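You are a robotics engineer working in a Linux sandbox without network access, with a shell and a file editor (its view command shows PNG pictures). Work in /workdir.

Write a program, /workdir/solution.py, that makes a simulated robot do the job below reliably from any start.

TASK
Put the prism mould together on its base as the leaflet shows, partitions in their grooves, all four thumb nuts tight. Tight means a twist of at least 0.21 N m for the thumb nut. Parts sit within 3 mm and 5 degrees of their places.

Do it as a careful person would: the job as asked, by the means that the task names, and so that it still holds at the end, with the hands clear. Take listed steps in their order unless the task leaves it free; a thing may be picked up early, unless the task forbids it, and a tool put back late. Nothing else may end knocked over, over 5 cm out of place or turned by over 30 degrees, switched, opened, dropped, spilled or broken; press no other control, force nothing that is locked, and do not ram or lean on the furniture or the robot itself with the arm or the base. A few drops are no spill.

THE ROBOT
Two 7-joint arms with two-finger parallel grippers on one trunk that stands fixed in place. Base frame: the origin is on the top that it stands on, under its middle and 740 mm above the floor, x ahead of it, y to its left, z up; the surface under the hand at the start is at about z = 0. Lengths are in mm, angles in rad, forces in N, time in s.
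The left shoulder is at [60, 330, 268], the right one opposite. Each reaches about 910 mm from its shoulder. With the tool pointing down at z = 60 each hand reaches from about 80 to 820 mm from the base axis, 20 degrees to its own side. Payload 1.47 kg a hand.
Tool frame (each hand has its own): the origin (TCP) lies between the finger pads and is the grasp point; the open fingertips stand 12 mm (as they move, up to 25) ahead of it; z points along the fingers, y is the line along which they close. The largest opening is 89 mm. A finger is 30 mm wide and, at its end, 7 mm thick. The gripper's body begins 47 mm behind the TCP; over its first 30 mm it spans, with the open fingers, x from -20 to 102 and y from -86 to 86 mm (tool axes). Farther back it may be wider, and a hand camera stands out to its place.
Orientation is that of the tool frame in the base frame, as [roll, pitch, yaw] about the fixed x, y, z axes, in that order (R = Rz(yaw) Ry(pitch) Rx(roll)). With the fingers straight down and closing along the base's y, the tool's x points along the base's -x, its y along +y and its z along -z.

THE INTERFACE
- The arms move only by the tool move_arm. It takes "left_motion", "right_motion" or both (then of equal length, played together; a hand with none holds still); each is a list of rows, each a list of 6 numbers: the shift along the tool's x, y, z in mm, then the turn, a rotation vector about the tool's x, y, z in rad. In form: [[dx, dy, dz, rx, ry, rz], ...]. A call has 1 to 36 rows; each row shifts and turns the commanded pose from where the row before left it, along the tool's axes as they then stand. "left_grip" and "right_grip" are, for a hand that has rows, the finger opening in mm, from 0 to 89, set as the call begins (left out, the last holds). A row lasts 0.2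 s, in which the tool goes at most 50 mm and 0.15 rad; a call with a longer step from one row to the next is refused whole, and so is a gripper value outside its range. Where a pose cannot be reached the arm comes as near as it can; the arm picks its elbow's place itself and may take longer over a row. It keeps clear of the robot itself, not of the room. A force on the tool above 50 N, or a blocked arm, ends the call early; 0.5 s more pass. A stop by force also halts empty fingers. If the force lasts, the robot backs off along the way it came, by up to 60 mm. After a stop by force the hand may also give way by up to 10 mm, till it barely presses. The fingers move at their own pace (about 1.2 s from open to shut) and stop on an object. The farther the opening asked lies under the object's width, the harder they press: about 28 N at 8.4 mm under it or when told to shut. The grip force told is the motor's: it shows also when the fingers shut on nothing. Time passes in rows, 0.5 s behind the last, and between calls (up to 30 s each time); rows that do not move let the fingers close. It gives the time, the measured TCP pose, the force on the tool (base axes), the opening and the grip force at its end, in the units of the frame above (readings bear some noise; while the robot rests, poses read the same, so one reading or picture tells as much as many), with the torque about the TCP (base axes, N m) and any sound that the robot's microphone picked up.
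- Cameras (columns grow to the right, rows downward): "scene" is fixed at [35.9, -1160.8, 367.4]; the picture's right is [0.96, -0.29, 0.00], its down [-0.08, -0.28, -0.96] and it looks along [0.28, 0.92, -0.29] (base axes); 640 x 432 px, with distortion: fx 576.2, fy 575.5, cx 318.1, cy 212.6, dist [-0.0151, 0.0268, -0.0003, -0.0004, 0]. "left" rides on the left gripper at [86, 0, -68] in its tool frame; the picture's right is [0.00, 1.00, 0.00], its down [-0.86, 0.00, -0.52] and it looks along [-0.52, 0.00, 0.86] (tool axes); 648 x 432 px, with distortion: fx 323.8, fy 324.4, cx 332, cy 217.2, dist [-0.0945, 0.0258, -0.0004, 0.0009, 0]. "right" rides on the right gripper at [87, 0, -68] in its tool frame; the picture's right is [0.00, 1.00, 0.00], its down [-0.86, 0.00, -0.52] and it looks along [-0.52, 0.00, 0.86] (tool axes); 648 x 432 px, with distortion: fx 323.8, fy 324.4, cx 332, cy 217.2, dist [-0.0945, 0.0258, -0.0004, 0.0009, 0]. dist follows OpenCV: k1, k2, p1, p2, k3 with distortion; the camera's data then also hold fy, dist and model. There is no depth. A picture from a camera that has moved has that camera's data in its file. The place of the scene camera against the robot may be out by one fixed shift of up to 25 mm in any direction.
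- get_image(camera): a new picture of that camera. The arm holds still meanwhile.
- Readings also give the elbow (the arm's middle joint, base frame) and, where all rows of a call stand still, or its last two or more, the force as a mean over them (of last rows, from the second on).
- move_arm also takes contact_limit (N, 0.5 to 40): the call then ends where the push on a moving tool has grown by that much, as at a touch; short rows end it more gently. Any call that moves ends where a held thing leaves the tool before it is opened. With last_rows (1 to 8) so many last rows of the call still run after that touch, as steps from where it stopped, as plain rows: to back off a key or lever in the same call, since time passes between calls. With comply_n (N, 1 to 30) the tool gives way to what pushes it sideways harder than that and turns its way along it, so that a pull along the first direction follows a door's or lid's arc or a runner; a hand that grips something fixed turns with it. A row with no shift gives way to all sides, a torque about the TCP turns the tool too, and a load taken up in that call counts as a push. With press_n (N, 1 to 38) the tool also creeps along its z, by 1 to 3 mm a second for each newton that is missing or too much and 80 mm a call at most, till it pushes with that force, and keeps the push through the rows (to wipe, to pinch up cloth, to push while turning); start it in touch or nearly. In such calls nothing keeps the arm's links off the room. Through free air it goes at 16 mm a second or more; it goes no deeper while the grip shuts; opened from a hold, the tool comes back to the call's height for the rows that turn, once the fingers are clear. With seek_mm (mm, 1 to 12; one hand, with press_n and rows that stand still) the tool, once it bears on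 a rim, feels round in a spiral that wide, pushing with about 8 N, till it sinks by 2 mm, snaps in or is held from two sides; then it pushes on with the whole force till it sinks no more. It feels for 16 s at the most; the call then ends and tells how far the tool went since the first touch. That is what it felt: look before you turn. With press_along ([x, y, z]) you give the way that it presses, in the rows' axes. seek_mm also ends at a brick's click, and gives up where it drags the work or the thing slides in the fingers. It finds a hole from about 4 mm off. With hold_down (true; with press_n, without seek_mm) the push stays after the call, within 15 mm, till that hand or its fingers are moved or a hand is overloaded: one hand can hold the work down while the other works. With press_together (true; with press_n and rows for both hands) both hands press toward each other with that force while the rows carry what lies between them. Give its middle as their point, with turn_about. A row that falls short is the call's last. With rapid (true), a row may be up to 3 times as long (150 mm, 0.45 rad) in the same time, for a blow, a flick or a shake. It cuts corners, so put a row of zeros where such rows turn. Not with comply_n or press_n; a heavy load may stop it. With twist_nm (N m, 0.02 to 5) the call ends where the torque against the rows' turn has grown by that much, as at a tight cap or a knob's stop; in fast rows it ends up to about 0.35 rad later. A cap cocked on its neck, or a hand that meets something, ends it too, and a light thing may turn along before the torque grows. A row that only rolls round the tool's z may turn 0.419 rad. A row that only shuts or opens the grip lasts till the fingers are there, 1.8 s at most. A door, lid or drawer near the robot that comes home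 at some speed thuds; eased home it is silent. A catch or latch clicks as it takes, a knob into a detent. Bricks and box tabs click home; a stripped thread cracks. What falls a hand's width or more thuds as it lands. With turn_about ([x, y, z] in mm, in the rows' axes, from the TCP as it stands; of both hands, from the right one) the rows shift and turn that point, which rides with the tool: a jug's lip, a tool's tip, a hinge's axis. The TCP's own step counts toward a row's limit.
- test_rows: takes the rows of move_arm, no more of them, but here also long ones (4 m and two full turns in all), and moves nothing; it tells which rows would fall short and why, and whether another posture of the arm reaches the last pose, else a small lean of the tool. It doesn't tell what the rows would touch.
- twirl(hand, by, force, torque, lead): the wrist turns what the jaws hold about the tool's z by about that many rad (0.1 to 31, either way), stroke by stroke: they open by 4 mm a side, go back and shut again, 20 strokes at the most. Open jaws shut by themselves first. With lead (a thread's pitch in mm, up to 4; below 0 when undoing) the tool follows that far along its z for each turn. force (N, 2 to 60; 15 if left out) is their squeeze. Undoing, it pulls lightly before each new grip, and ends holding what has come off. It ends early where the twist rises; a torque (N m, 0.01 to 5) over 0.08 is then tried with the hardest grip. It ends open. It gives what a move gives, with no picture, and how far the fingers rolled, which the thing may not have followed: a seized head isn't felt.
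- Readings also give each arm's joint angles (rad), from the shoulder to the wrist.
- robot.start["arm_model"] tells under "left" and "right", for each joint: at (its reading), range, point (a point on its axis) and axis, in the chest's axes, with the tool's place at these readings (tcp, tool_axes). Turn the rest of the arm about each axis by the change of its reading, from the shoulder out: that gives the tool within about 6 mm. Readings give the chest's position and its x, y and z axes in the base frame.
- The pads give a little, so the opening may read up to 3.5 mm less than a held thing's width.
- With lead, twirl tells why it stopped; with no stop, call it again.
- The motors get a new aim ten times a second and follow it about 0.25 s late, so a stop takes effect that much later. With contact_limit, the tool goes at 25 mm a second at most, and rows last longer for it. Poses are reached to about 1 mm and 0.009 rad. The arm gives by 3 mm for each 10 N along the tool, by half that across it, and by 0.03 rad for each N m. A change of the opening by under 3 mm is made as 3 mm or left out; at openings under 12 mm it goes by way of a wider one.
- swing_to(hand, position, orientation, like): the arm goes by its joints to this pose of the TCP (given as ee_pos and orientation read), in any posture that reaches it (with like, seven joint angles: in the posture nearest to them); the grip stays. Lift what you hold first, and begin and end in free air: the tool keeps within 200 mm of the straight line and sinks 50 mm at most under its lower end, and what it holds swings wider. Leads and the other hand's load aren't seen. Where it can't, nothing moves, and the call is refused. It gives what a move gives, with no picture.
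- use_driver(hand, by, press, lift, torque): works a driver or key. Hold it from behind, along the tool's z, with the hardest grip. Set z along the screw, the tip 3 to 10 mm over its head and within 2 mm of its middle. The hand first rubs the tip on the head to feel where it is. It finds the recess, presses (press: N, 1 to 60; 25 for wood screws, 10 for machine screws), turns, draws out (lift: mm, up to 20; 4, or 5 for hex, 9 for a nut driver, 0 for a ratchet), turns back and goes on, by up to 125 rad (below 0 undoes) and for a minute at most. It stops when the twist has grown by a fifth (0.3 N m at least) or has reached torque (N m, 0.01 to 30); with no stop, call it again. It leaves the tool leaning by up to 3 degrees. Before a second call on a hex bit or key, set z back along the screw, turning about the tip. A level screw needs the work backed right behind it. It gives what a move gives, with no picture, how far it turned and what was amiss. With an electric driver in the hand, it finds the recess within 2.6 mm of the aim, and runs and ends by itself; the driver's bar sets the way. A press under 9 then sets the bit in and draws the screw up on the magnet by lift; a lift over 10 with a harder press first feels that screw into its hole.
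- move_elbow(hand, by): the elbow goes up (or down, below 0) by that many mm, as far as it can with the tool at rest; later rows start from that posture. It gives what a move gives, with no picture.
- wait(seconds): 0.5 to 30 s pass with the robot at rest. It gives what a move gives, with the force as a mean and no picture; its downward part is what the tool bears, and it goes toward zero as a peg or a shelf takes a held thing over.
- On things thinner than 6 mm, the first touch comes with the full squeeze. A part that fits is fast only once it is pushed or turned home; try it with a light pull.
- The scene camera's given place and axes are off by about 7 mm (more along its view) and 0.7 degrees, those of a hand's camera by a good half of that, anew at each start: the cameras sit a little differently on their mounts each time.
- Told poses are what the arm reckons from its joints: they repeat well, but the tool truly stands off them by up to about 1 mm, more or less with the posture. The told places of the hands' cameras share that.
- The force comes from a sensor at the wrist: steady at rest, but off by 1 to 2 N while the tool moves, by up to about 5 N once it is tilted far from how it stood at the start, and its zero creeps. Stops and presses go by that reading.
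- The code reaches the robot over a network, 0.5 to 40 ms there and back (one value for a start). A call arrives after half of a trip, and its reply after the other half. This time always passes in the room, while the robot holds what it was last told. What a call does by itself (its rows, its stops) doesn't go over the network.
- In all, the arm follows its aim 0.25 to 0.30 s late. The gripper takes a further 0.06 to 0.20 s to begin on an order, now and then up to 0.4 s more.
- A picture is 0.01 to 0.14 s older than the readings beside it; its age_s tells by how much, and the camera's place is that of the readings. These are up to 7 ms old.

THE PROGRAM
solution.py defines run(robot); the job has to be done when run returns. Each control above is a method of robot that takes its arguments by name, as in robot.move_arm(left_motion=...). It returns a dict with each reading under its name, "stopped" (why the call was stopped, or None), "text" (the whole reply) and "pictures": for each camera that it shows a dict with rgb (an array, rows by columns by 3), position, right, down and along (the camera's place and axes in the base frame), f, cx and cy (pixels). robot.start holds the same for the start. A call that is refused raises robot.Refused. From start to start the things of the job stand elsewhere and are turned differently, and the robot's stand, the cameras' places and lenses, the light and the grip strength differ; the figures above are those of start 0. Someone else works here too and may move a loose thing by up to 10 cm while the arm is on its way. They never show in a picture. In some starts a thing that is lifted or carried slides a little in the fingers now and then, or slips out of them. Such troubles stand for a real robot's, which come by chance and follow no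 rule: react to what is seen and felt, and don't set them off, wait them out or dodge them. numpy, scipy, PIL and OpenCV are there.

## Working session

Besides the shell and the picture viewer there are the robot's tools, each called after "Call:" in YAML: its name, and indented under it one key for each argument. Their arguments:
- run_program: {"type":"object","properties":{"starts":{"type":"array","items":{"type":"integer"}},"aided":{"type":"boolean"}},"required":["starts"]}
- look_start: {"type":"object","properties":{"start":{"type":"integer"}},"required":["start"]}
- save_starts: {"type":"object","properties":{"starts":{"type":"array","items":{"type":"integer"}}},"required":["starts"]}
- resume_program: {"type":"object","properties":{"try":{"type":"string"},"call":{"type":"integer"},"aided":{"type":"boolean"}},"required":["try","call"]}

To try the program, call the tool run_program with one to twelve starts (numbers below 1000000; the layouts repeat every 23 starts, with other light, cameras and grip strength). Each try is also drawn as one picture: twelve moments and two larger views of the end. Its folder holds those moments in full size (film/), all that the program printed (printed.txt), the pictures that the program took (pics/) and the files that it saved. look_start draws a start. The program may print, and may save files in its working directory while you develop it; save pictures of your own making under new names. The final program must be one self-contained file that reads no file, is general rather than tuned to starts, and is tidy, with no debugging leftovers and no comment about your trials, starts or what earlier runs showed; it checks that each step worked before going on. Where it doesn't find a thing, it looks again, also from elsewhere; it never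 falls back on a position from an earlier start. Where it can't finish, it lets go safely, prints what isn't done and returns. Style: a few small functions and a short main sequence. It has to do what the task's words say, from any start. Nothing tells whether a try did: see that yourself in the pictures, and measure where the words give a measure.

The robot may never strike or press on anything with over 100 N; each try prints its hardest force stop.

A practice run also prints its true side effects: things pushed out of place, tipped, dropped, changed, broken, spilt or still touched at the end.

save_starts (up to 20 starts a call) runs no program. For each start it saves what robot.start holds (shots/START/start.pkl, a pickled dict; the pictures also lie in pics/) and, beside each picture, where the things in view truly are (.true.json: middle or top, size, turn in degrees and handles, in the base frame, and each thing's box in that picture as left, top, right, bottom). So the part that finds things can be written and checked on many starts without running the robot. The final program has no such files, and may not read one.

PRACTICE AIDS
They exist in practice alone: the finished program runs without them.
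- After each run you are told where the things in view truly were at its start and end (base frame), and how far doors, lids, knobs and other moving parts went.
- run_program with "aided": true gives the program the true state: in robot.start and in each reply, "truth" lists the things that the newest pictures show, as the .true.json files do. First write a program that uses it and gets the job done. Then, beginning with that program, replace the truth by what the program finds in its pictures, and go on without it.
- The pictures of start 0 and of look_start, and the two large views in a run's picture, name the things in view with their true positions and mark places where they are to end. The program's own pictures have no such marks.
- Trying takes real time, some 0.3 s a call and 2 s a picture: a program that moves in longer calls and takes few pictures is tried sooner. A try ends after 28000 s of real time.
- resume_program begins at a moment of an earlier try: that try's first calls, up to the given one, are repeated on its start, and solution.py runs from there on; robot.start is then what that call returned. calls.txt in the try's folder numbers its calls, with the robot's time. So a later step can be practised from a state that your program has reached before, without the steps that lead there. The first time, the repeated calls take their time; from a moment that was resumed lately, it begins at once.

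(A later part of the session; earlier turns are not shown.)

```bash
cd /workdir && wc -l src/*.py && cat src/f_job.py src/g_main.py
```

```text
  122 src/a_geometry.py
  125 src/b_shapes.py
  280 src/c_vision.py
   90 src/d_arm.py
  338 src/e_hand.py
  640 src/f_job.py
   16 src/g_main.py
 1611 total


# ---------------------------------------------------------------- grasps and trips

ALL_ROUND = np.arange(0, 6.2, np.pi / 6)
NUT_ON, NUT_HOME, PITCH, STROKE, TIGHT = 94, 87, 1.25, 2.2, 0.21
CARRY_HEIGHT = STUD_TOP + 22

# For each part: its width between the pads, how deep the fingertips go, and the tool's headings and leans.
GRASPS = {PLATE: (12, 24, (0, np.pi), (0.25, 0.4)),
          PARTITION: (10, 24, [0], (0.3, 0.45)),
          HOPPER: (56, 19, [np.pi / 2], (0.15, 0.35, -0.1)),
          SLEEVE: (18, 13, [0], (0, 0.25, -0.25, -0.45, 0.5)),
          NUT: (28, 12, [0], (0, 0.2, -0.2, 0.4, -0.4, 0.6))}
TURNS = {PLATE: [0], PARTITION: [0, np.pi], HOPPER: [0, np.pi], SLEEVE: ALL_ROUND, NUT: ALL_ROUND}
ROUND, ASIDES = (SLEEVE, NUT), (0, 35, -35, 65, -65)
SEATS = ([(PLATE, pose((0, 86 * s, FLOOR), (s > 0) * np.pi * Z)) for s in (1, -1)]
         + [(PARTITION, pose((x, 0, FLOOR), np.pi / 2 * Z)) for x in GROOVES]
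         + [(HOPPER, pose(55 * Z))]
         + [(shape, pose((x, y, z))) for shape, z in ((SLEEVE, 61), (NUT, NUT_ON)) for x, y in STUDS])

# Spots to look at, around the base or a lost part.
CLOSE = (100, 0), (0, 100), (-100, 0), (0, -100)
NEAR = (0, 90), (0, -90), (-280, -110), (-280, 110), (280, 110), (280, -110)
FAR = (-430, -170), (-430, 0), (-430, 200), (-130, 230), (130, 230), (430, 200), (430, 0), (430, -170)

Grasp = collections.namedtuple('Grasp', 'width pose')
Trip = collections.namedtuple('Trip', 'thing start grasp end route')


def grasp_at(width, fingertips):
    return Grasp(width, back(fingertips, fingertip(width)))


def top_grasps(shape, asides=(0,), leans=None):
    """Ways to hold a standing part from above, the best first."""
    width, depth, headings, usual = GRASPS[shape]
    return [grasp_at(width, pose(turn=heading * Z)
                     @ downward(0, lean, (aside, 0, shape.height - deep * depth + 11 * abs(lean) * (shape is NUT))))
            for deep in (1, 0.65) for aside in asides for lean in leans or usual for heading in headings]


def fallen_grasps(shape):
    """Ways to hold a lying part: a round one at a slant, a flat one by its edges, beside its middle."""
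    if shape in ROUND:
        fingertips = 8.9 - shape.bounds.hi[0], 0, 15.5
        return [grasp_at(GRASPS[shape][0], downward(0, lean, fingertips)) for lean in (1.07, 1.22)]
    return [grasp_at(shape.height, inv(stance) @ downward(heading, 0, (aside, 0, 1.2)))
            for aside in (20, -20) for stance in LYING[shape] for heading in (0, np.pi)]


def alike(shape, T, either_way_up=False):
    """The poses that a part can't be told from."""
    ways_up = [T, shape.flipped(T)] if either_way_up and shape is not NUT else [T]
    return [P @ pose(turn=turn * Z) for P in ways_up for turn in TURNS[shape]]


def toppled(thing, before):
    """Of the poses that a fallen part can't be told from, the one that it has most likely tipped into."""
    tipped = (apply(thing.pose, thing.shape.height / 2 * Z) - before[:3, 3]) * (1, 1, 0) / 200
    return max(alike(thing.shape, thing.pose, True),
               key=lambda T: T[:3, 0] @ before[:3, 0] + T[:3, 2] @ (before[:3, 2] + tipped))


def stations(hand, places, grasp, margin, gone=()):
    """Of the places (price, thing, pose of a part), those where the hand can hold it so, with their full price."""
    roomy = []
    for price, thing, P in places:
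        T = P @ grasp.pose
        if T[2, 2] < -0.3:
            room = hand.room([T, back(T, 30), moved(T, 50 * Z)], grasp.width + margin, without=[thing, *gone])
            roomy += [(price + 12 / room, thing, P)] if room > 1.5 else []
    costs = {k: cost for cost, k, _ in hand.plan([[P @ grasp.pose] for *_, P in roomy], grasp.width)[::-1]}
    return [(price + costs[k] / 2, thing, P) for k, (price, thing, P) in enumerate(roomy) if k in costs]


def way_down(hand, T):
    return [hand.above(moved(back(T, 65), 20 * Z)), back(T, 65), T]


def route_for(hand, shape, start, grasp, end, roll, lag):
    """The tool's way down to a part, then with it up, over the studs and down to its new pose."""
    A, B = start @ grasp.pose, end @ grasp.pose
    lifted, over = moved(A, 60 * Z), moved(B, max(14, CARRY_HEIGHT - end[2, 3]) * Z)
    arc = hand.arc(hand.above(lifted, A[2, 3] + CARRY_HEIGHT - shape.lowest(start)), hand.above(over, 0), roll, lag)
    return [*way_down(hand, A), lifted, *arc, over, B]


def trips(hand, things, grasp, ends):
    """Ways to take one of the things to one of the poses with a grasp, the handiest first: (price, trip)."""
    shape, found, givers = things[0].shape, [], [t for t in hand.world if t.shape.name == 'gripper']
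    starts = [(5 * (P[:3, 2] @ t.pose[:3, 2] < 0), t, P) for t in things for P in alike(shape, t.pose, True)]
    starts = stations(hand, starts, grasp, 14)
    ends = stations(hand, [(0, things[0], P) for T in ends for P in alike(shape, T) if starts], grasp, 8, givers)
    for (price, thing, start), (more, _, end) in itertools.product(starts, ends):
        swing, _, turn = hand.bearing(end @ grasp.pose) - hand.bearing(start @ grasp.pose)
        for roll in wrapped(turn - swing) + np.array([0, -2 * np.pi, 2 * np.pi]):
            if abs(roll) < 4.5:
                found.append((price + more + abs(roll) + norm((end - start)[:3, 3]) / 40, thing, start, end, roll))
    for price, thing, start, end, roll in cheapest(found)[:200]:
        for lag in (0, 2):
            route = route_for(hand, shape, start, grasp, end, roll, lag)
            carry = [T for a, b in zip(route[4:-2], route[5:-1]) for T in between(a, b, 2)]
            room = min(hand.room(route[:2] + route[3:4], grasp.width + 14, without=[thing, *givers]),
                       hand.room(route[4:5] + carry, grasp.width, (shape, inv(grasp.pose)), [thing, *givers]))
            if room > 6:
                yield price + lag + 20 / room, Trip(thing, start, grasp, end, route)
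                break


def set_out(hand, things, grasps, ends):
    """Chooses a trip that the arm can make in one posture, and brings the open hand over its thing."""
    best = []
    for rank, grasp in enumerate(grasps):
        queue = trips(hand, things, grasp, ends)
        while batch := list(itertools.islice(queue, 16)):
            load = things[0].shape, inv(grasp.pose)
            options = hand.plan([t.route for _, t in batch], grasp.width + 14, load, tries=2400)
            best += [(cost + batch[k][0] + rank, batch[k][1], q) for cost, k, q in options]
            if options:
                break
        if len({id(trip.grasp) for _, trip, _ in best}) > 2:
            break
    if not best:
        raise OutOfReach(f'no {things[0].shape.name} can be reached')
    hand.grip(grasps[0].width + 14)
    best = cheapest(best)
    trip = best[hand.enter([t.route for _, t, _ in best], [(c, k, q) for k, (c, _, q) in enumerate(best)])][1]
    note('trip', trip.thing.shape.name, trip.start[:3, 3].round(), trip.end[:3, 3].round(), 'lean', -trip.grasp.pose[2, 0], 'cost', best[0][0])
    trip.thing.pose = trip.start
    hand.move(trip.route[1])
    return trip


def see_held(hand, view):
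    """Finds how the part sits in the fingers."""
    fit([hand.held], [view], [hand.held], (1, 0.2, 0.3, 3e-4, 0.002, 0.001), hand.tool, reach=6)
    note('held', SHARE[0], hand.tool, hand.held.pose @ inv(hand.hold), (inv(hand.tool) @ hand.held.pose)[1, 3], hand.opening)
    hand.hold = inv(hand.tool) @ hand.held.pose


def see_slide(hand, view):
    """Finds how far the part has slid down in the fingers."""
    x, _, z = hand.tool[2, :3]
    frame, guesses = hand.tool @ pose(turn=np.arctan2(-x, -z) * Y), []
    for slide in (0, 3, 6, 9, 13):
        guess = Thing(hand.held.shape, moved(hand.held.pose, slide * frame[:3, 2]))
        share = fit([guess], [view], [guess], (0.15, 0.1, 2, 3e-4, 0.001, 5e-4), frame, reach=3)
        guesses.append((slide / 200 - share, guess.pose))
    note('slide', [round(-g[0], 2) for g in guesses], hand.held.pose, cheapest(guesses)[0][1])
    hand.held.pose = cheapest(guesses)[0][1]
    hand.hold = inv(hand.tool) @ hand.held.pose


def see_part(hand, thing):
    """Finds from just over it how a part rests: where, and for a nut also which way up."""
    view, before = hand.look(), thing.pose
    share = fit([thing], [view], hand.world, reach=8)
    note('hover', share, before, thing.pose)
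    if thing.shape is NUT and share > 0.3 and not way_up_is_right(thing, view):
        thing.pose = NUT.flipped(before)
        raise Trouble('the thumb nut is the other way up')
    if share < 0.55:
        thing.doubted = True
        raise Trouble(f'the {thing.shape.name} is not where it was')
    if thing.shape in ROUND and (thing.upright or thing.upside_down):
        thing.pose = moved(before, thing.place - before[:3, 3])


def pick(hand, things, grasps, ends):
    """Picks up one of the things and carries it to just over one of the poses."""
    trip = set_out(hand, things, grasps, ends)
    see_part(hand, trip.thing)
    hand.clasp(trip.thing, trip.grasp)
    if not hand.can_follow(trip.route[3:]):
        hand.let_go(14)
        raise Trouble(f"the {hand.side} arm can't carry the {trip.thing.shape.name} in this posture")
    hand.way_to_rest = trip.route[:1:-1]
    see_held(hand, hand.look())
    hand.move(*trip.route[3:-1])
    return trip


def hand_over(giver, taker, thing, spots):
    """Stands a flat part up: one hand holds it up at a slant, the other takes it by its faces and sets it down."""
    toward, shape = np.sign(taker.arm.foot[1]), thing.shape
    meetings = [pose((x, y, 150), -toward * np.pi / 4 * X) @ pose(turn=yaw * Z)
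                for x in (300, 380) for y in (-60, 0, 60) for yaw in (0, np.pi)]
    giver.move(pick(giver, [thing], fallen_grasps(shape), meetings).route[-1])
    see_slide(giver, giver.look())
    giver.world.append(Thing(gripper(shape.height), giver.tool))
    try:
        trip = set_out(taker, [thing], top_grasps(shape, (22, -22), (0, 0.3, -0.3)), spots)
    finally:
        giver.world.pop()
    taker.clasp(thing, trip.grasp)
    taker.way_to_rest = trip.route[3:]
    giver.let_go(14)
    giver.move(back(giver.tool, 70))
    giver.park()
    taker.set_down()
    taker.park()


def gap_around(thing, T, world):
    """The gap that a thing would have to all others at a pose."""
    near = [other for other in world if other.shape.bounds.distance(apply(inv(other.pose), T[:3, 3])) < 170]
    return min([50] + [-overlap(Thing(thing.shape, T), other) for other in near if other is not thing])


def holds(thing, slant):
    """Ways to take a standing part anywhere along its top: (opening, first pose, pose that stands it upright).

    Fingers that come at a slant tip the part toward the hand, which so reaches farther.
    """
    grasps = top_grasps(thing.shape, ASIDES, (0, 0.35, -0.35, 0.7, -0.7))
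    for grasp, P, angle in itertools.product(grasps, alike(thing.shape, thing.pose), {slant, -slant}):
        T = P @ grasp.pose
        tips = apply(T, fingertip(grasp.width) * Z)
        yield grasp.width + 14 + 22 * slant, pose(tips, angle * P[:3, 0]) @ moved(T, -tips), moved(T, 12 * slant * Z)


def presses(thing):
    """Ways to set the shut fingertips on a part, in the same form."""
    asides = [0] if thing.shape in ROUND else ASIDES
    spots = apply(thing.pose, np.array([[x, 0, thing.shape.height / 2] for x in asides]))
    spots[:, 2] = apply(thing.pose, thing.shape.cloud)[:, 2].max() + 6
    for spot, lean, heading in itertools.product(spots, (0, 0.35, -0.35), ALL_ROUND):
        yield 0, *2 * [grasp_at(0, downward(heading, lean, spot)).pose]


def drag(hand, thing, shift):
    """Pulls a part along the table: between the fingers if it stands and they have room, else under their tips."""
    flat = thing.upright and thing.shape in (PLATE, PARTITION)
    for ways in map(list, [holds(thing, slant) for slant in (0, 0.35, 0.6, 0.8)] if flat else [presses(thing)]):
        opening = ways[0][0]
        routes = [way_down(hand, first) + [moved(last, shift)] for _, first, last in ways]
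        routes = [route for route in routes
                  if hand.room(route[:3] + between(*route[2:], 8), opening, without=[thing]) > 1.5]
        options = [(cost + norm(routes[k][2][:2, 3] - thing.place[:2]) / 20, k, q)
                   for cost, k, q in hand.plan(routes, opening)]
        if options:
            hand.grip(opening)
            route = routes[hand.enter(routes, cheapest(options))]
            note('drag', thing.shape.name, opening, route[2][:3, 3].round(), route[2][:3, 2], shift.round())
            hand.move(route[1])
            hand.reach_round(thing, route[2])
            if flat:
                hand.grip(0)
                note('dragging', hand.opening, hand.read('wrist_force'), hand.look() and '')
                hand.play(hand.rows(route[3:], 5, 0.05), contact_limit=14)
                note('dragged', hand.opening, hand.read('wrist_force'), hand.look() and '')
                hand.lower(hand.tool[2, 3] - 20, 6)
            else:
                hand.lower(hand.tool[2, 3] - 14, 4)
                hand.play(hand.rows([moved(hand.tool, shift)], 7), press_n=12, press_along=(-hand.tool[2, :3]).tolist())
            thing.pose = moved(thing.pose, shift)
            return True
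    return False


# ---------------------------------------------------------------- the job

class Job:
    def __init__(self, robot):
        state, self.world = dict(robot.start), []
        self.hands = [Hand(robot, side, state, self.world) for side in ('left', 'right')]
        self.world += [Thing(COLUMN, pose(hand.arm.foot)) for hand in self.hands] + [Thing(COLUMN, pose())]
        self.hand, self.base, self.mould, self.yard, self.last_seen = None, None, [], None, {}

    @property
    def helper(self):
        return next(hand for hand in self.hands if hand is not self.hand)

    def loose(self, shape):
        return [thing for thing in self.world if thing.shape is shape and thing not in self.mould]

    def missing(self, shape):
        return sum(s is shape for s, _ in SEATS) - sum(thing.shape is shape for thing in self.world)

    def use(self, hand):
        """Makes this hand the working one, with the other out of its way."""
        if hand is not self.hand:
            self.hand = hand
            self.helper.park()
            hand.rise(340)
        return hand

    def find_base(self):
        """Looks over the table from high up, first between the hands, until the base is seen."""
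        first = sum(hand.tool[:3, 3] for hand in self.hands) / 2 * (1, 1, 0)
        spots = [np.array([x, y, 0.0]) for x in (300, 600) for y in (-600, -300, 0, 300, 600)]
        for spot in [first] + sorted(spots, key=lambda s: norm(s - first)):
            hand = self.use(min(self.hands, key=lambda h: norm(h.arm.foot - spot)))
            view = hand.look_at(spot, 470, floor=300)
< truncated lines 305-375 >
...elf.calibrate(views + [view for view in close if view], 2)
        self.find_leaflet(views)
        self.take_stock(views)
        self.yard = cv2.convexHull(np.float32([t.place[:2] for t in self.world if t.shape in (BASE, *GRASPS)]))

    def find_mould(self, views):
        """Makes sure of the mould's place from afar, in case it has been shifted."""
        others, guesses = [thing for thing in self.world if thing not in self.mould], []
        top = next((part for part in self.mould if part.shape is HOPPER), self.base)
        for T in [top.pose] + [T for _, T in candidates(top.shape, pose(), views, others, top.place, 150, 2)]:
            T = T @ pose(turn=np.pi * (T[:3, 0] @ top.pose[:3, 0] < 0) * Z)
            guess = [Thing(part.shape, T @ inv(top.pose) @ part.pose) for part in self.mould]
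            guesses.append((fit(guess, views, others + guess, (8, 8, 0.01, 3e-4, 3e-4, 0.05), reach=8), guess))
        share, best = max(guesses, key=lambda guess: guess[0])
        note('find mould', [round(g[0], 2) for g in guesses], self.base.pose, best[0].pose)
        if share < 0.45:
            raise Trouble('the mould was not found')
        for part, guess in zip(self.mould, best):
            part.pose = guess.pose

    def see_mould(self, view):
        before = self.base.pose  # dev
        if fit(self.mould, [view], self.world, (1.5, 1.5, 0.5, 3e-4, 3e-4, 0.004), reach=4) < 0.4:
            raise Trouble('the mould is not where it was')
        note('mould', SHARE[0], before, self.base.pose)
        for plate in self.mould[1:3] if len(self.mould) < 7 else []:
            fit([plate], [view], self.world, (0.4, 0.2, 0.1, 1e-4, 1e-4, 0.002), reach=2.5)

    def target(self, shape, seat):
        """Where a part has to go: by the base, or for a partition by the grooves as they stand."""
        T = self.base.pose @ seat
        if shape is PARTITION:
            ends = [min((apply(inv(T) @ plate.pose, np.array([x, 3, 0])) for x in GROOVES), key=lambda p: abs(p[1]))
                    for plate in self.mould[1:3]]
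            T = T @ pose((ends[0] + ends[1]) / 2 * (1, 1, 0), (ends[0] - ends[1])[1] / (ends[0] - ends[1])[0] * Z)
        return T

    def insert(self, T, depth):
        """Lowers the held part by a depth to the tool's pose T, and eases it in where it catches."""
        hand = self.hand
        hand.settle(moved(T, (depth + 8) * Z))
        note('aimed', hand.tool, moved(T, (depth + 8) * Z), hand.read('wrist_force'), hand.read('moment'))
        weight = hand.bears()
        for level in steps(-3.5, min(11.5, depth - 2.5), 3):
            for radius in (1.5, 2.2, 3, 0):
                touched = hand.lower(T[2, 3] + depth - level, 10)
                if weight - hand.bears() < 1.2 and not touched or not radius:
                    break
                note('level', level, touched, hand.tool, moved(T, (depth - level) * Z), weight - hand.bears(), hand.read('wrist_force'), hand.read('moment'))
                hand.wiggle(radius)
        for _ in range(3):
            hand.lower(T[2, 3] - 7, 8)
            note('felt', (hand.tool - T)[:3, 3], hand.read('wrist_force'), hand.read('moment'))
            if (hand.tool - T)[2, 3] < 2.5:
                return
            hand.wiggle(1)
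        see_slide(hand, hand.look())

    def is_seated(self, thing, T, view):
        """Whether a picture shows the part at its place T; if so, it joins the mould."""
        guesses = [Thing(thing.shape, moved(T, rise * Z)) for rise in (0, 4, 8)]
        others = [other for other in self.world if other is not thing]
        shares = [fit([guess], [view], others, (0.7, 0.7, 0.2, 0.002, 0.002, 0.005), reach=3) for guess in guesses]
        note('placed', np.array(shares), T, guesses[0].pose)
        seated = shares[0] > max(0.6, max(shares) - 0.05) and norm(guesses[0].place - T[:3, 3]) < 2.8
        if seated:
            thing.pose = guesses[0].pose
            self.mould.append(thing)
        return seated

    def put(self, trip, seat):
        """Puts the part that is carried over its seat into it; tells whether it is seen to sit there."""
        hand, thing = self.hand, trip.thing
        turn = pose(turn=turn_of(inv(self.base.pose @ seat) @ trip.end)[2] * Z)
        depth = (FLOOR + PLATE.height if thing.shape is PARTITION else STUD_TOP) - seat[2, 3]
        for _ in range(2):
            hand.move(moved(trip.route[-1], (depth + 22) * Z))
            view = hand.look()
            see_slide(hand, view)
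            self.see_mould(view)
            self.insert(self.target(thing.shape, seat) @ turn @ inv(hand.hold), depth)
            if (thing.pose - self.base.pose @ seat)[2, 3] < max(3, depth / 4):
                break
        else:
            raise Trouble(f"the {thing.shape.name} doesn't go into its place")
        hand.let_go(8)
        thing.pose = self.target(thing.shape, seat) @ turn
        hand.move(moved(hand.tool, 35 * Z))
        hand.move(moved(hand.tool, 35 * Z), grip=89)
        view = hand.look()
        self.see_mould(view)
        return self.is_seated(thing, self.target(thing.shape, seat) @ turn, view)

    def inside_yard(self, place):
        """How far a place lies within the part of the table on which the things of the job stood at first."""
        return cv2.pointPolygonTest(self.yard, place[:2].tolist(), True)

    def free_spots(self, thing, near, stance=pose()):
        """Free poses for a part to rest at, the nearest to a place first."""
        places = near * (1, 1, 0) + np.mgrid[-300:301:25, -300:301:25, :1].reshape(3, -1).T
        places = [p for p in places if self.inside_yard(p) > -20 and 240 < norm(p - self.hand.arm.foot) < 620]
        yaws, count = ([0], 8) if thing.shape in ROUND and not stance[2, 3] else (ALL_ROUND, 40)
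        poses = (pose(p, yaw * Z) @ stance for p in sorted(places, key=lambda p: norm(p - near)) for yaw in yaws)
        return list(itertools.islice((T for T in poses if gap_around(thing, T, self.world) > 18), count))

    def put_aside(self, thing, grasps, near, stance=pose()):
        """Sets a part on a free spot of the table near a place."""
        self.hand.way_to_rest = pick(self.hand, [thing], grasps, self.free_spots(thing, near, stance)).route[-2:]
        self.hand.set_down()

    def stand_up(self, thing):
        """Turns a fallen part upright. A nut that is upside down gets half way, onto its rim."""
        if thing.shape is NUT and thing.upside_down:
            grasps = [Grasp(width, NUT.flipped(pose()) @ T) for width, T in fallen_grasps(NUT)]
            self.put_aside(thing, grasps, thing.place, LYING[NUT][0])
        elif thing.shape in ROUND:
            self.put_aside(thing, fallen_grasps(thing.shape), thing.place)
        else:
            hand_over(self.hand, self.helper, thing, self.free_spots(thing, 340 * X))

    def drag_merit(self, thing, shift):
        """How much room and how handy a distance a part would gain by a shift, if nothing is in its way."""
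        gaps = [gap_around(thing, moved(thing.pose, s * shift), self.world) for s in steps(0, 1, 10 / norm(shift))]
        place = thing.place + shift
        distance = norm((place - self.hand.arm.foot)[:2])
        return (min(gaps[-1], 35) + 10 * min(0, min(gaps) - min(gaps[0] - 1, 4)) - 0.03 * norm(shift)
                - 0.4 * abs(np.clip(distance, 300, 620) - distance) + 0.5 * min(0, self.inside_yard(place)))

    def make_room(self, thing):
        """Drags out a part that can't be taken where it rests; where it is hemmed in, a neighbour goes first."""
        shifts = [far * np.array([np.cos(a), np.sin(a), 0]) for far in (35, 70, 140, 220) for a in ALL_ROUND]
        shifts = sorted(shifts, key=lambda shift: -self.drag_merit(thing, shift))[:3]
        if gap_around(thing, moved(thing.pose, shifts[0]), self.world) < 12:
            others = [t for shape in GRASPS for t in self.loose(shape) if t.upright and t is not thing]
            for gap, other in cheapest((gap_around(thing, thing.pose, [t]), t) for t in others):
                if gap < 30:
                    away = (other.place - thing.place) / norm(other.place - thing.place)
                    with contextlib.suppress(OutOfReach):
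                        return self.put_aside(other, top_grasps(other.shape), other.place + 150 * away)
        for hand, shift in itertools.product((self.hand, self.helper), shifts):
            if hand is self.helper:
                self.hand.park()
            if drag(hand, thing, shift):
                return None
        raise Trouble(f'the {thing.shape.name} is out of reach')

    def clear_hands(self):
        """Sets down what the hands hold, and draws them back."""
        for hand in sorted(self.hands, key=lambda h: h.held is not None):
            if hand.held:
                if (lift := CARRY_HEIGHT - hand.held.shape.lowest(hand.held.pose)) > 5:
                    hand.move(moved(hand.tool, lift * Z))
                hand.set_down()
            elif hand.tool[2, 3] < TRAVEL_HEIGHT - 10:
                hand.let_go(10)
                hand.move(back(hand.tool, 45), moved(back(hand.tool, 45), 20 * Z))
            hand.rise()
            if hand is not self.hand:
                hand.park()

    def find_in_seat(self, shape, seat):
        """Whether a part that went out of sight sits in its seat."""
        view = self.missing(shape) and self.hand.look_at(apply(self.base.pose, seat[:3, 3]), 280)
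        thing = Thing(shape, self.target(shape, seat))
        if view and self.is_seated(thing, thing.pose, view):
            self.world.append(thing)
        return thing in self.mould

    def advance(self, shape, seat):
        """Brings a part of a shape into the seat, or one step nearer to that; tells whether it sits there."""
        fallen = [thing for thing in self.loose(shape) if not thing.upright]
        standing = [thing for thing in self.loose(shape) if thing.upright]
        in_the_way = [thing for thing in fallen + standing if max(overlap(thing, part) for part in self.mould) > -4]
        things = in_the_way[:1] or standing or fallen[:1]
        if not things:
            raise Trouble(f'no {shape.name} is seen')
        try:
            if things[0].upright:
                return self.put(pick(self.hand, things, top_grasps(shape), [self.base.pose @ seat]), seat)
            self.stand_up(things[0])
        except OutOfReach:
            if self.hand.held:
                raise
            self.make_room(things[0])
        return False

    def look_again(self):
        """Clears the hands and finds anew where everything is."""
        self.clear_hands()
        views = self.survey(self.base.pose, NEAR)
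        self.find_mould(views)
        self.take_stock(views)

    def persist(self, step, tries, aim):
        """Repeats a step until it tells that it has worked, with a fresh look after each try that hasn't."""
        for attempt in range(tries):
            try:
                if attempt:
                    self.look_again()
                if step():
                    self.hand.rise()
                    return
            except Trouble as trouble:
                note('TROUBLE', trouble, self.hand.tool[:3, 3].round(), self.hand.state['clock'], self.hand.look() and '')
                print(f'Setback: {trouble}.')
        raise Trouble(f'could not {aim}')

    def mount(self, shape, seat):
        self.persist(lambda: self.find_in_seat(shape, seat) or self.advance(shape, seat), 20,
                     f'put the {shape.name} in its place')

    def reach_for_nut(self, nut):
        """Brings the fingers round a nut on its stud, where the wrist has room for a stroke."""
        hand, (width, depth, *_) = self.hand, GRASPS[NUT]
        fingertips = nut.place + (NUT.height - depth) * Z
        grips = [grasp_at(width, downward(heading, 0, fingertips)).pose for heading in ALL_ROUND]
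        routes = [way_down(hand, T) + [T @ pose(turn=k * STROKE / 3 * Z) for k in (1, 2, 3)] for T in grips]
        hand.grip(width + 14)
        route = routes[hand.enter(routes, hand.plan(routes, width + 14, tries=2400))]
        hand.move(route[1])
        before, view = nut.place, hand.look()
        self.see_mould(view)
        fit([nut], [view], self.world, (1, 1, 0.1, 0.002, 0.002, 0.005), reach=4)
        hand.reach_round(nut, moved(route[2], nut.place - before))

    def snug(self):
        """Twists the nut between the fingers in small steps; gives the highest twist that it withstood."""
        hand, twists = self.hand, [0]
        zero = hand.twist()
        hand.grip(0)
        while len(twists) < 22 and twists[-1] < 1.5 * TIGHT:
            hand.roll(0.05, 1, 1)
            twists.append(hand.twist() - zero)
        note('snug', np.array(twists))
        return max(twists)

    def unwind(self, nut, start):
        """Opens the fingers and rolls them back to their start on the nut, which has gone down with the turn."""
        hand = self.hand
        hand.let_go(9)
        turned = turn_of(inv(nut.pose @ start) @ hand.tool)[2]
        nut.pose = moved(nut.pose, -min(turned * PITCH / (2 * np.pi), nut.place[2] - self.base.place[2] - NUT_HOME) * Z)
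        hand.roll(-turned, 7, 1)
        hand.move(nut.pose @ start)
        note('unwound', turned, nut.place[2] - self.base.place[2] - NUT_HOME, hand.tool, nut.pose @ start)

    def screw_down(self, nut):
        """Runs a nut down stroke by stroke until it bears, and twists it; tells whether it is tight."""
        hand = self.hand
        self.reach_for_nut(nut)
        start = inv(nut.pose) @ hand.tool
        for _ in range(28):
            hand.grip(0)
            if abs(hand.opening - GRASPS[NUT][0]) > 3:
                raise Trouble('the fingers missed the thumb nut')
            if hand.roll(STROKE, 8, 0.12):
                self.unwind(nut, start)
                if self.snug() > 1.2 * TIGHT:
                    hand.let_go(9)
                    hand.move(moved(hand.tool, 60 * Z))
                    return True
            self.unwind(nut, start)
        return False

    def tighten(self, nut):
        self.persist(lambda: self.screw_down(nut), 4, 'tighten the thumb nut')

    def stand_back(self):
        """Leaves the hands empty and clear of the work."""
        self.hand = None
        for _ in range(3):
            with contextlib.suppress(Trouble):
                self.clear_hands()
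                return
        print('The hands could not be drawn back all the way.')


def run(robot):
    job = Job(robot)
    try:
        job.get_bearings()
        for shape, seat in SEATS:
            job.mount(shape, seat)
            if shape is NUT:
                job.tighten(job.mould[-1])
        print('The mould is together and its four thumb nuts are tight.')
    except Trouble as trouble:
        left = [shape.name for shape, _ in SEATS[len(job.mould[1:]):]]
        print(f'Not done: {trouble}. Parts not mounted: {", ".join(left) or "none"}.')
    finally:
        job.stand_back()
```

```bash
cd /workdir && cat src/a_geometry.py src/b_shapes.py
```

```text
"""Puts the prism mould together: end plates, partitions, hopper, sleeves and thumb nuts."""
import collections
import contextlib
import functools
import itertools

import cv2
import numpy as np
from scipy.sparse.csgraph import shortest_path
from scipy.spatial import cKDTree
from scipy.spatial.transform import Rotation

# ---------------------------------------------------------------- geometry (mm, rad)

inv, norm = np.linalg.inv, np.linalg.norm
X, Y, Z = np.eye(3)
RANDOM = np.random.default_rng(0)


def pose(place=(0, 0, 0), turn=(0, 0, 0)):
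    """The 4 x 4 pose at a place, turned by a rotation vector."""
    T = np.eye(4)
    T[:3, :3] = Rotation.from_rotvec(turn).as_matrix()
    T[:3, 3] = place
    return T


def apply(T, points):
    return points @ T[:3, :3].T + T[:3, 3]


def turn_of(T):
    return Rotation.from_matrix(T[:3, :3]).as_rotvec()


def wrapped(angle):
    return (angle + np.pi) % (2 * np.pi) - np.pi


def cheapest(options):
    return sorted(options, key=lambda option: option[0])


def steps(a, b, spacing):
    """Points from a to b, both included, at most `spacing` apart."""
    return np.linspace(a, b, int(np.ceil(norm(np.subtract(b, a)) / spacing)) + 1)


class Box:
    def __init__(self, xs, ys, zs):
        self.lo, self.hi = np.sort([xs, ys, zs]).T.astype(float)

    def distance(self, points):
        d = np.maximum(self.lo - points, points - self.hi)
        return norm(np.maximum(d, 0), axis=-1) + np.minimum(d.max(-1), 0)

    def crossed(self, points, rays):
        """Which of the stretches from the points along the rays pass through the solid."""
        rays = np.where(np.abs(rays) < 1e-9, 1e-9, rays)
        a, b = (self.lo - points) / rays, (self.hi - points) / rays
        return np.minimum(a, b).max(1).clip(0) < np.maximum(a, b).min(1).clip(None, 1)

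    def edges(self, eye, spacing):
        """Points on the edges, each with the edge's direction."""
        for k, (i, j) in enumerate(((1, 2), (0, 2), (0, 1))):
            for a, b in itertools.product((self.lo, self.hi), repeat=2):
                n = max(1, round((self.hi[k] - self.lo[k]) / spacing))
                p = np.zeros((n, 3))
                p[:, k] = self.lo[k] + (self.hi[k] - self.lo[k]) * (np.arange(n) + 0.5) / n
                p[:, i], p[:, j] = a[i], b[j]
                yield np.c_[p, np.tile(np.eye(3)[k], (n, 1))]


class Board:
    """A thin board that leans back, with the middle of its lower edge near the origin."""

    def __init__(self, width, height, slope):
        self.box, self.stance = Box((-width / 2, width / 2), (0, height), (-3, 0)), pose(5 * Z, slope * X)
        self.face = apply(self.stance, np.mgrid[-width / 2:width / 2:30j, 0:height:22j, :1].reshape(3, -1).T)
        self.lo, self.hi = self.face.min(0) - 3, self.face.max(0) + 3

    def distance(self, points):
        return self.box.distance(apply(inv(self.stance), points))

    def crossed(self, points, rays):
        return self.box.crossed(apply(inv(self.stance), points), rays @ self.stance[:3, :3])

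    def edges(self, eye, spacing):
        for e in self.box.edges(eye, 2 * spacing):
            yield np.c_[apply(self.stance, e[:, :3]), e[:, 3:] @ self.stance[:3, :3].T]


class Tube:
    """An upright cylinder with a bore."""

    def __init__(self, x, y, radius, zs, bore=0.0):
        self.middle, self.radius, self.bore = np.array([x, y, 0.0]), radius, bore
        self.lo, self.hi = np.array([x - radius, y - radius, zs[0]]), np.array([x + radius, y + radius, zs[1]])

    def distance(self, points):
        r, z = norm((points - self.middle)[..., :2], axis=-1), points[..., 2]
        d = np.stack([np.maximum(r - self.radius, self.bore - r), np.maximum(self.lo[2] - z, z - self.hi[2])], -1)
        return norm(np.maximum(d, 0), axis=-1) + np.minimum(d.max(-1), 0)

    def crossed(self, points, rays):
        rays = np.where(np.abs(rays) < 1e-9, 1e-9, rays)
        a, b = (self.lo[2] - points[:, 2]) / rays[:, 2], (self.hi[2] - points[:, 2]) / rays[:, 2]
        first, last = np.minimum(a, b).clip(0), np.maximum(a, b).clip(None, 1)
        p, d = (points - self.middle)[:, :2], rays[:, :2]
        nearest = np.clip(-(p * d).sum(1) / (d * d).sum(1), first, last)
        off = [norm(p + t[:, None] * d, axis=1) for t in (nearest, first, last)]
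        return (first < last) & (off[0] < self.radius) & (np.maximum(off[1], off[2]) > self.bore + 0.05)

    def edges(self, eye, spacing):
        for r, z in itertools.product({self.radius, self.bore} - {0}, (self.lo[2], self.hi[2])):
            a = np.linspace(0, 2 * np.pi, max(12, int(9 * r / spacing)), endpoint=False)
            yield np.c_[self.middle[:2] + r * np.c_[np.cos(a), np.sin(a)], z + 0 * a, -np.sin(a), np.cos(a), 0 * a]
        x, y, _ = eye - self.middle
        if np.hypot(x, y) > 2 * self.radius:
            z = steps(self.lo[2] + 1.5, self.hi[2] - 1.5, spacing)[:, None]
            for a in np.arctan2(y, x) + np.array([-1, 1]) * np.arccos(self.radius / np.hypot(x, y)):
                yield np.c_[self.middle + self.radius * np.array([np.cos(a), np.sin(a), 0]) + z * Z, 0 * z + Z]


def downward(heading, lean=0.0, place=(0, 0, 0)):
    """A tool pose with the fingers down and the camera looking along `heading`; `lean` raises the camera."""
    return pose(place, heading * Z) @ pose(turn=lean * Y) @ pose(turn=np.pi * Y)


def moved(T, shift):
    return pose(shift) @ T


def between(A, B, count):
    """`count` poses on the straight way from A to B, with B but without A."""
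    turn = turn_of(inv(A) @ B)
    return [moved(A, s * (B - A)[:3, 3]) @ pose(turn=s * turn) for s in np.arange(1, count + 1) / count]


# ---------------------------------------------------------------- the parts

class Shape:
    """A kind of thing, made of solids. Its origin is the middle of its underside."""

    def __init__(self, name, solids, colour=None, tops_only=True):
        self.name, self.solids, self.colour, self.tops_only = name, solids, colour, tops_only
        lo, hi = np.min([s.lo for s in solids], 0), np.max([s.hi for s in solids], 0)
        self.bounds, self.height = Box(*np.c_[lo, hi]), hi[2]
        self.cloud = np.vstack([e[:, :3] for s in solids for e in s.edges(1e4 * X, 8)])

    def distance(self, points):
        return np.min([s.distance(points) for s in self.solids], 0)

    def lowest(self, T):
        return apply(T, self.cloud)[:, 2].min()

    def flipped(self, T):
        """The pose that fills the same room upside down. Only on a nut, by its collar, does that show."""
        return T @ pose(self.height * Z, np.pi * Y)

    def crossed(self, points, rays):
        hit = self.bounds.crossed(points, rays)
        if hit.any():
            hit[hit] = np.any([s.crossed(points[hit], rays[hit]) for s in self.solids], 0)
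        return hit

    def edges(self, eye, upright):
        """The edge points that show well in a picture, without the seams between solids."""
        found = []
        for solid in self.solids:
            e = np.vstack(list(solid.edges(eye, 2.5)))
            if self.tops_only and upright:
                e = e[(e[:, 2] > solid.hi[2] - 0.01) | ((e[:, 5] > 0.5) & (solid.hi[2] - solid.lo[2] > 50))]
            for other in self.solids:
                if other is not solid:
                    e = e[other.distance(e[:, :3]) > 0.5]
            found.append(e)
        return np.vstack(found)


class Thing:
    def __init__(self, shape, T):
        self.shape, self.pose, self.doubted = shape, T, False

    @property
    def place(self):
        return self.pose[:3, 3]

    @property
    def upright(self):
        return self.pose[2, 2] > 0.8

    @property
    def upside_down(self):
        return self.pose[2, 2] < -0.8


FLOOR, STUD_TOP = 15, 102
STUDS = [(96, 86), (-96, 86), (-96, -86), (96, -86)]
GROOVES = (-75, -25, 25, 75)
RIBS = np.reshape([-88] + [x + side for x in GROOVES for side in (-5.5, 5.5)] + [88], (-1, 2))

BASE = Shape('base', [Box((-117.8, 117.8), (-105.8, 105.8), (3, FLOOR))]
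             + [Tube(x, y, 4, (FLOOR, STUD_TOP - 0.6)) for x, y in STUDS], 'dark', tops_only=False)
PLATE = Shape('end plate', [Box((-88, 88), (-5.9, 2), (0, 40))] + [Box(xs, (2, 5.9), (0, 40)) for xs in RIBS]
              + [Tube(x, 0, 8.8, zs, bore) for x in (-96, 96) for zs, bore in (((0, 39), 4.5), ((39, 40), 5.5))],
              'steel')
PARTITION = Shape('partition', [Box((-82.9, 82.9), (-4.9, 4.9), (0, 40))], 'steel')
HOPPER = Shape('hopper', [Box((x - 3, x + 3), (-80, 80), (0, 25)) for x in GROOVES]
               + [Box((-78, 78), (80 * s, 85 * s), (0, 25)) for s in (-1, 1)]
               + [Box((-86, 86), (80 * s, 92 * s), (0, 6)) for s in (-1, 1)]
               + [Tube(x, y, 10.9, (0, 6), 4.6) for x, y in STUDS], 'yellow')
SLEEVE = Shape('sleeve', [Tube(0, 0, 8.9, (0, 26), 4.4)], 'black', tops_only=False)
NUT = Shape('thumb nut', [Tube(0, 0, 9, (0, 4), 5.2), Tube(0, 0, 13.7, (4, 16), 4.2)], 'brass', tops_only=False)
COLLAR = Shape('collar', NUT.solids[:1], tops_only=False)
LEAFLET = Shape('leaflet', [Board(420, 300, np.pi / 3)], 'paper', tops_only=False)
LEAFLET.cloud = LEAFLET.solids[0].face
COLUMN = Shape('column', [Tube(0, 0, 64, (0, 14)), Tube(0, 0, 52, (14, 320))])
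CAMERA = np.array([87, 0, -68])

# How a part rests on a level surface when it has fallen over.
LYING = {PLATE: [pose((0, 20 * s, 8.8), s * np.pi / 2 * X) for s in (1, -1)],
         PARTITION: [pose((0, 20, 4.9), np.pi / 2 * X)],
         SLEEVE: [pose((13, 0, 8.9), -np.pi / 2 * Y)],
         NUT: [pose((8, 0, 13.7), -np.pi / 2 * Y)]}


def fingertip(opening):
    """How far the fingertips stand ahead of the TCP; their links swing forward as they close."""
    return np.sqrt(55 ** 2 - (opening / 2 - 9) ** 2) - 30.5


def fingers(opening):
    tip, half, solids = fingertip(opening), opening / 2, []
    for s in (-1, 1):
        solids += [Box((-15, 15), (s * half, s * (half + 7)), (tip - 17, tip)),
                   Box((-15, 15), (s * half, s * (half + 13)), (tip - 50, tip - 17)),
                   Box((-16, 16), (s * (half + 2), s * (half + 26)), (tip - 62, tip - 42)),
                   Box((-20, 20), (s * (half + 5), s * (half + 45)), (tip - 95, tip - 57))]
    return Shape('fingers', solids)


@functools.cache
def gripper(opening):
    body = [Box((-43, 43), (-60, 60), (-160, -65)), Box((-21, 21), (-67, 67), (-100, -40))]
    camera = [Box((60, 108), (-26, 26), (-110, -51)), Box((30, 95), (-15, 15), (-160, -80))]
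    return Shape('gripper', fingers(opening).solids + body + camera)
```

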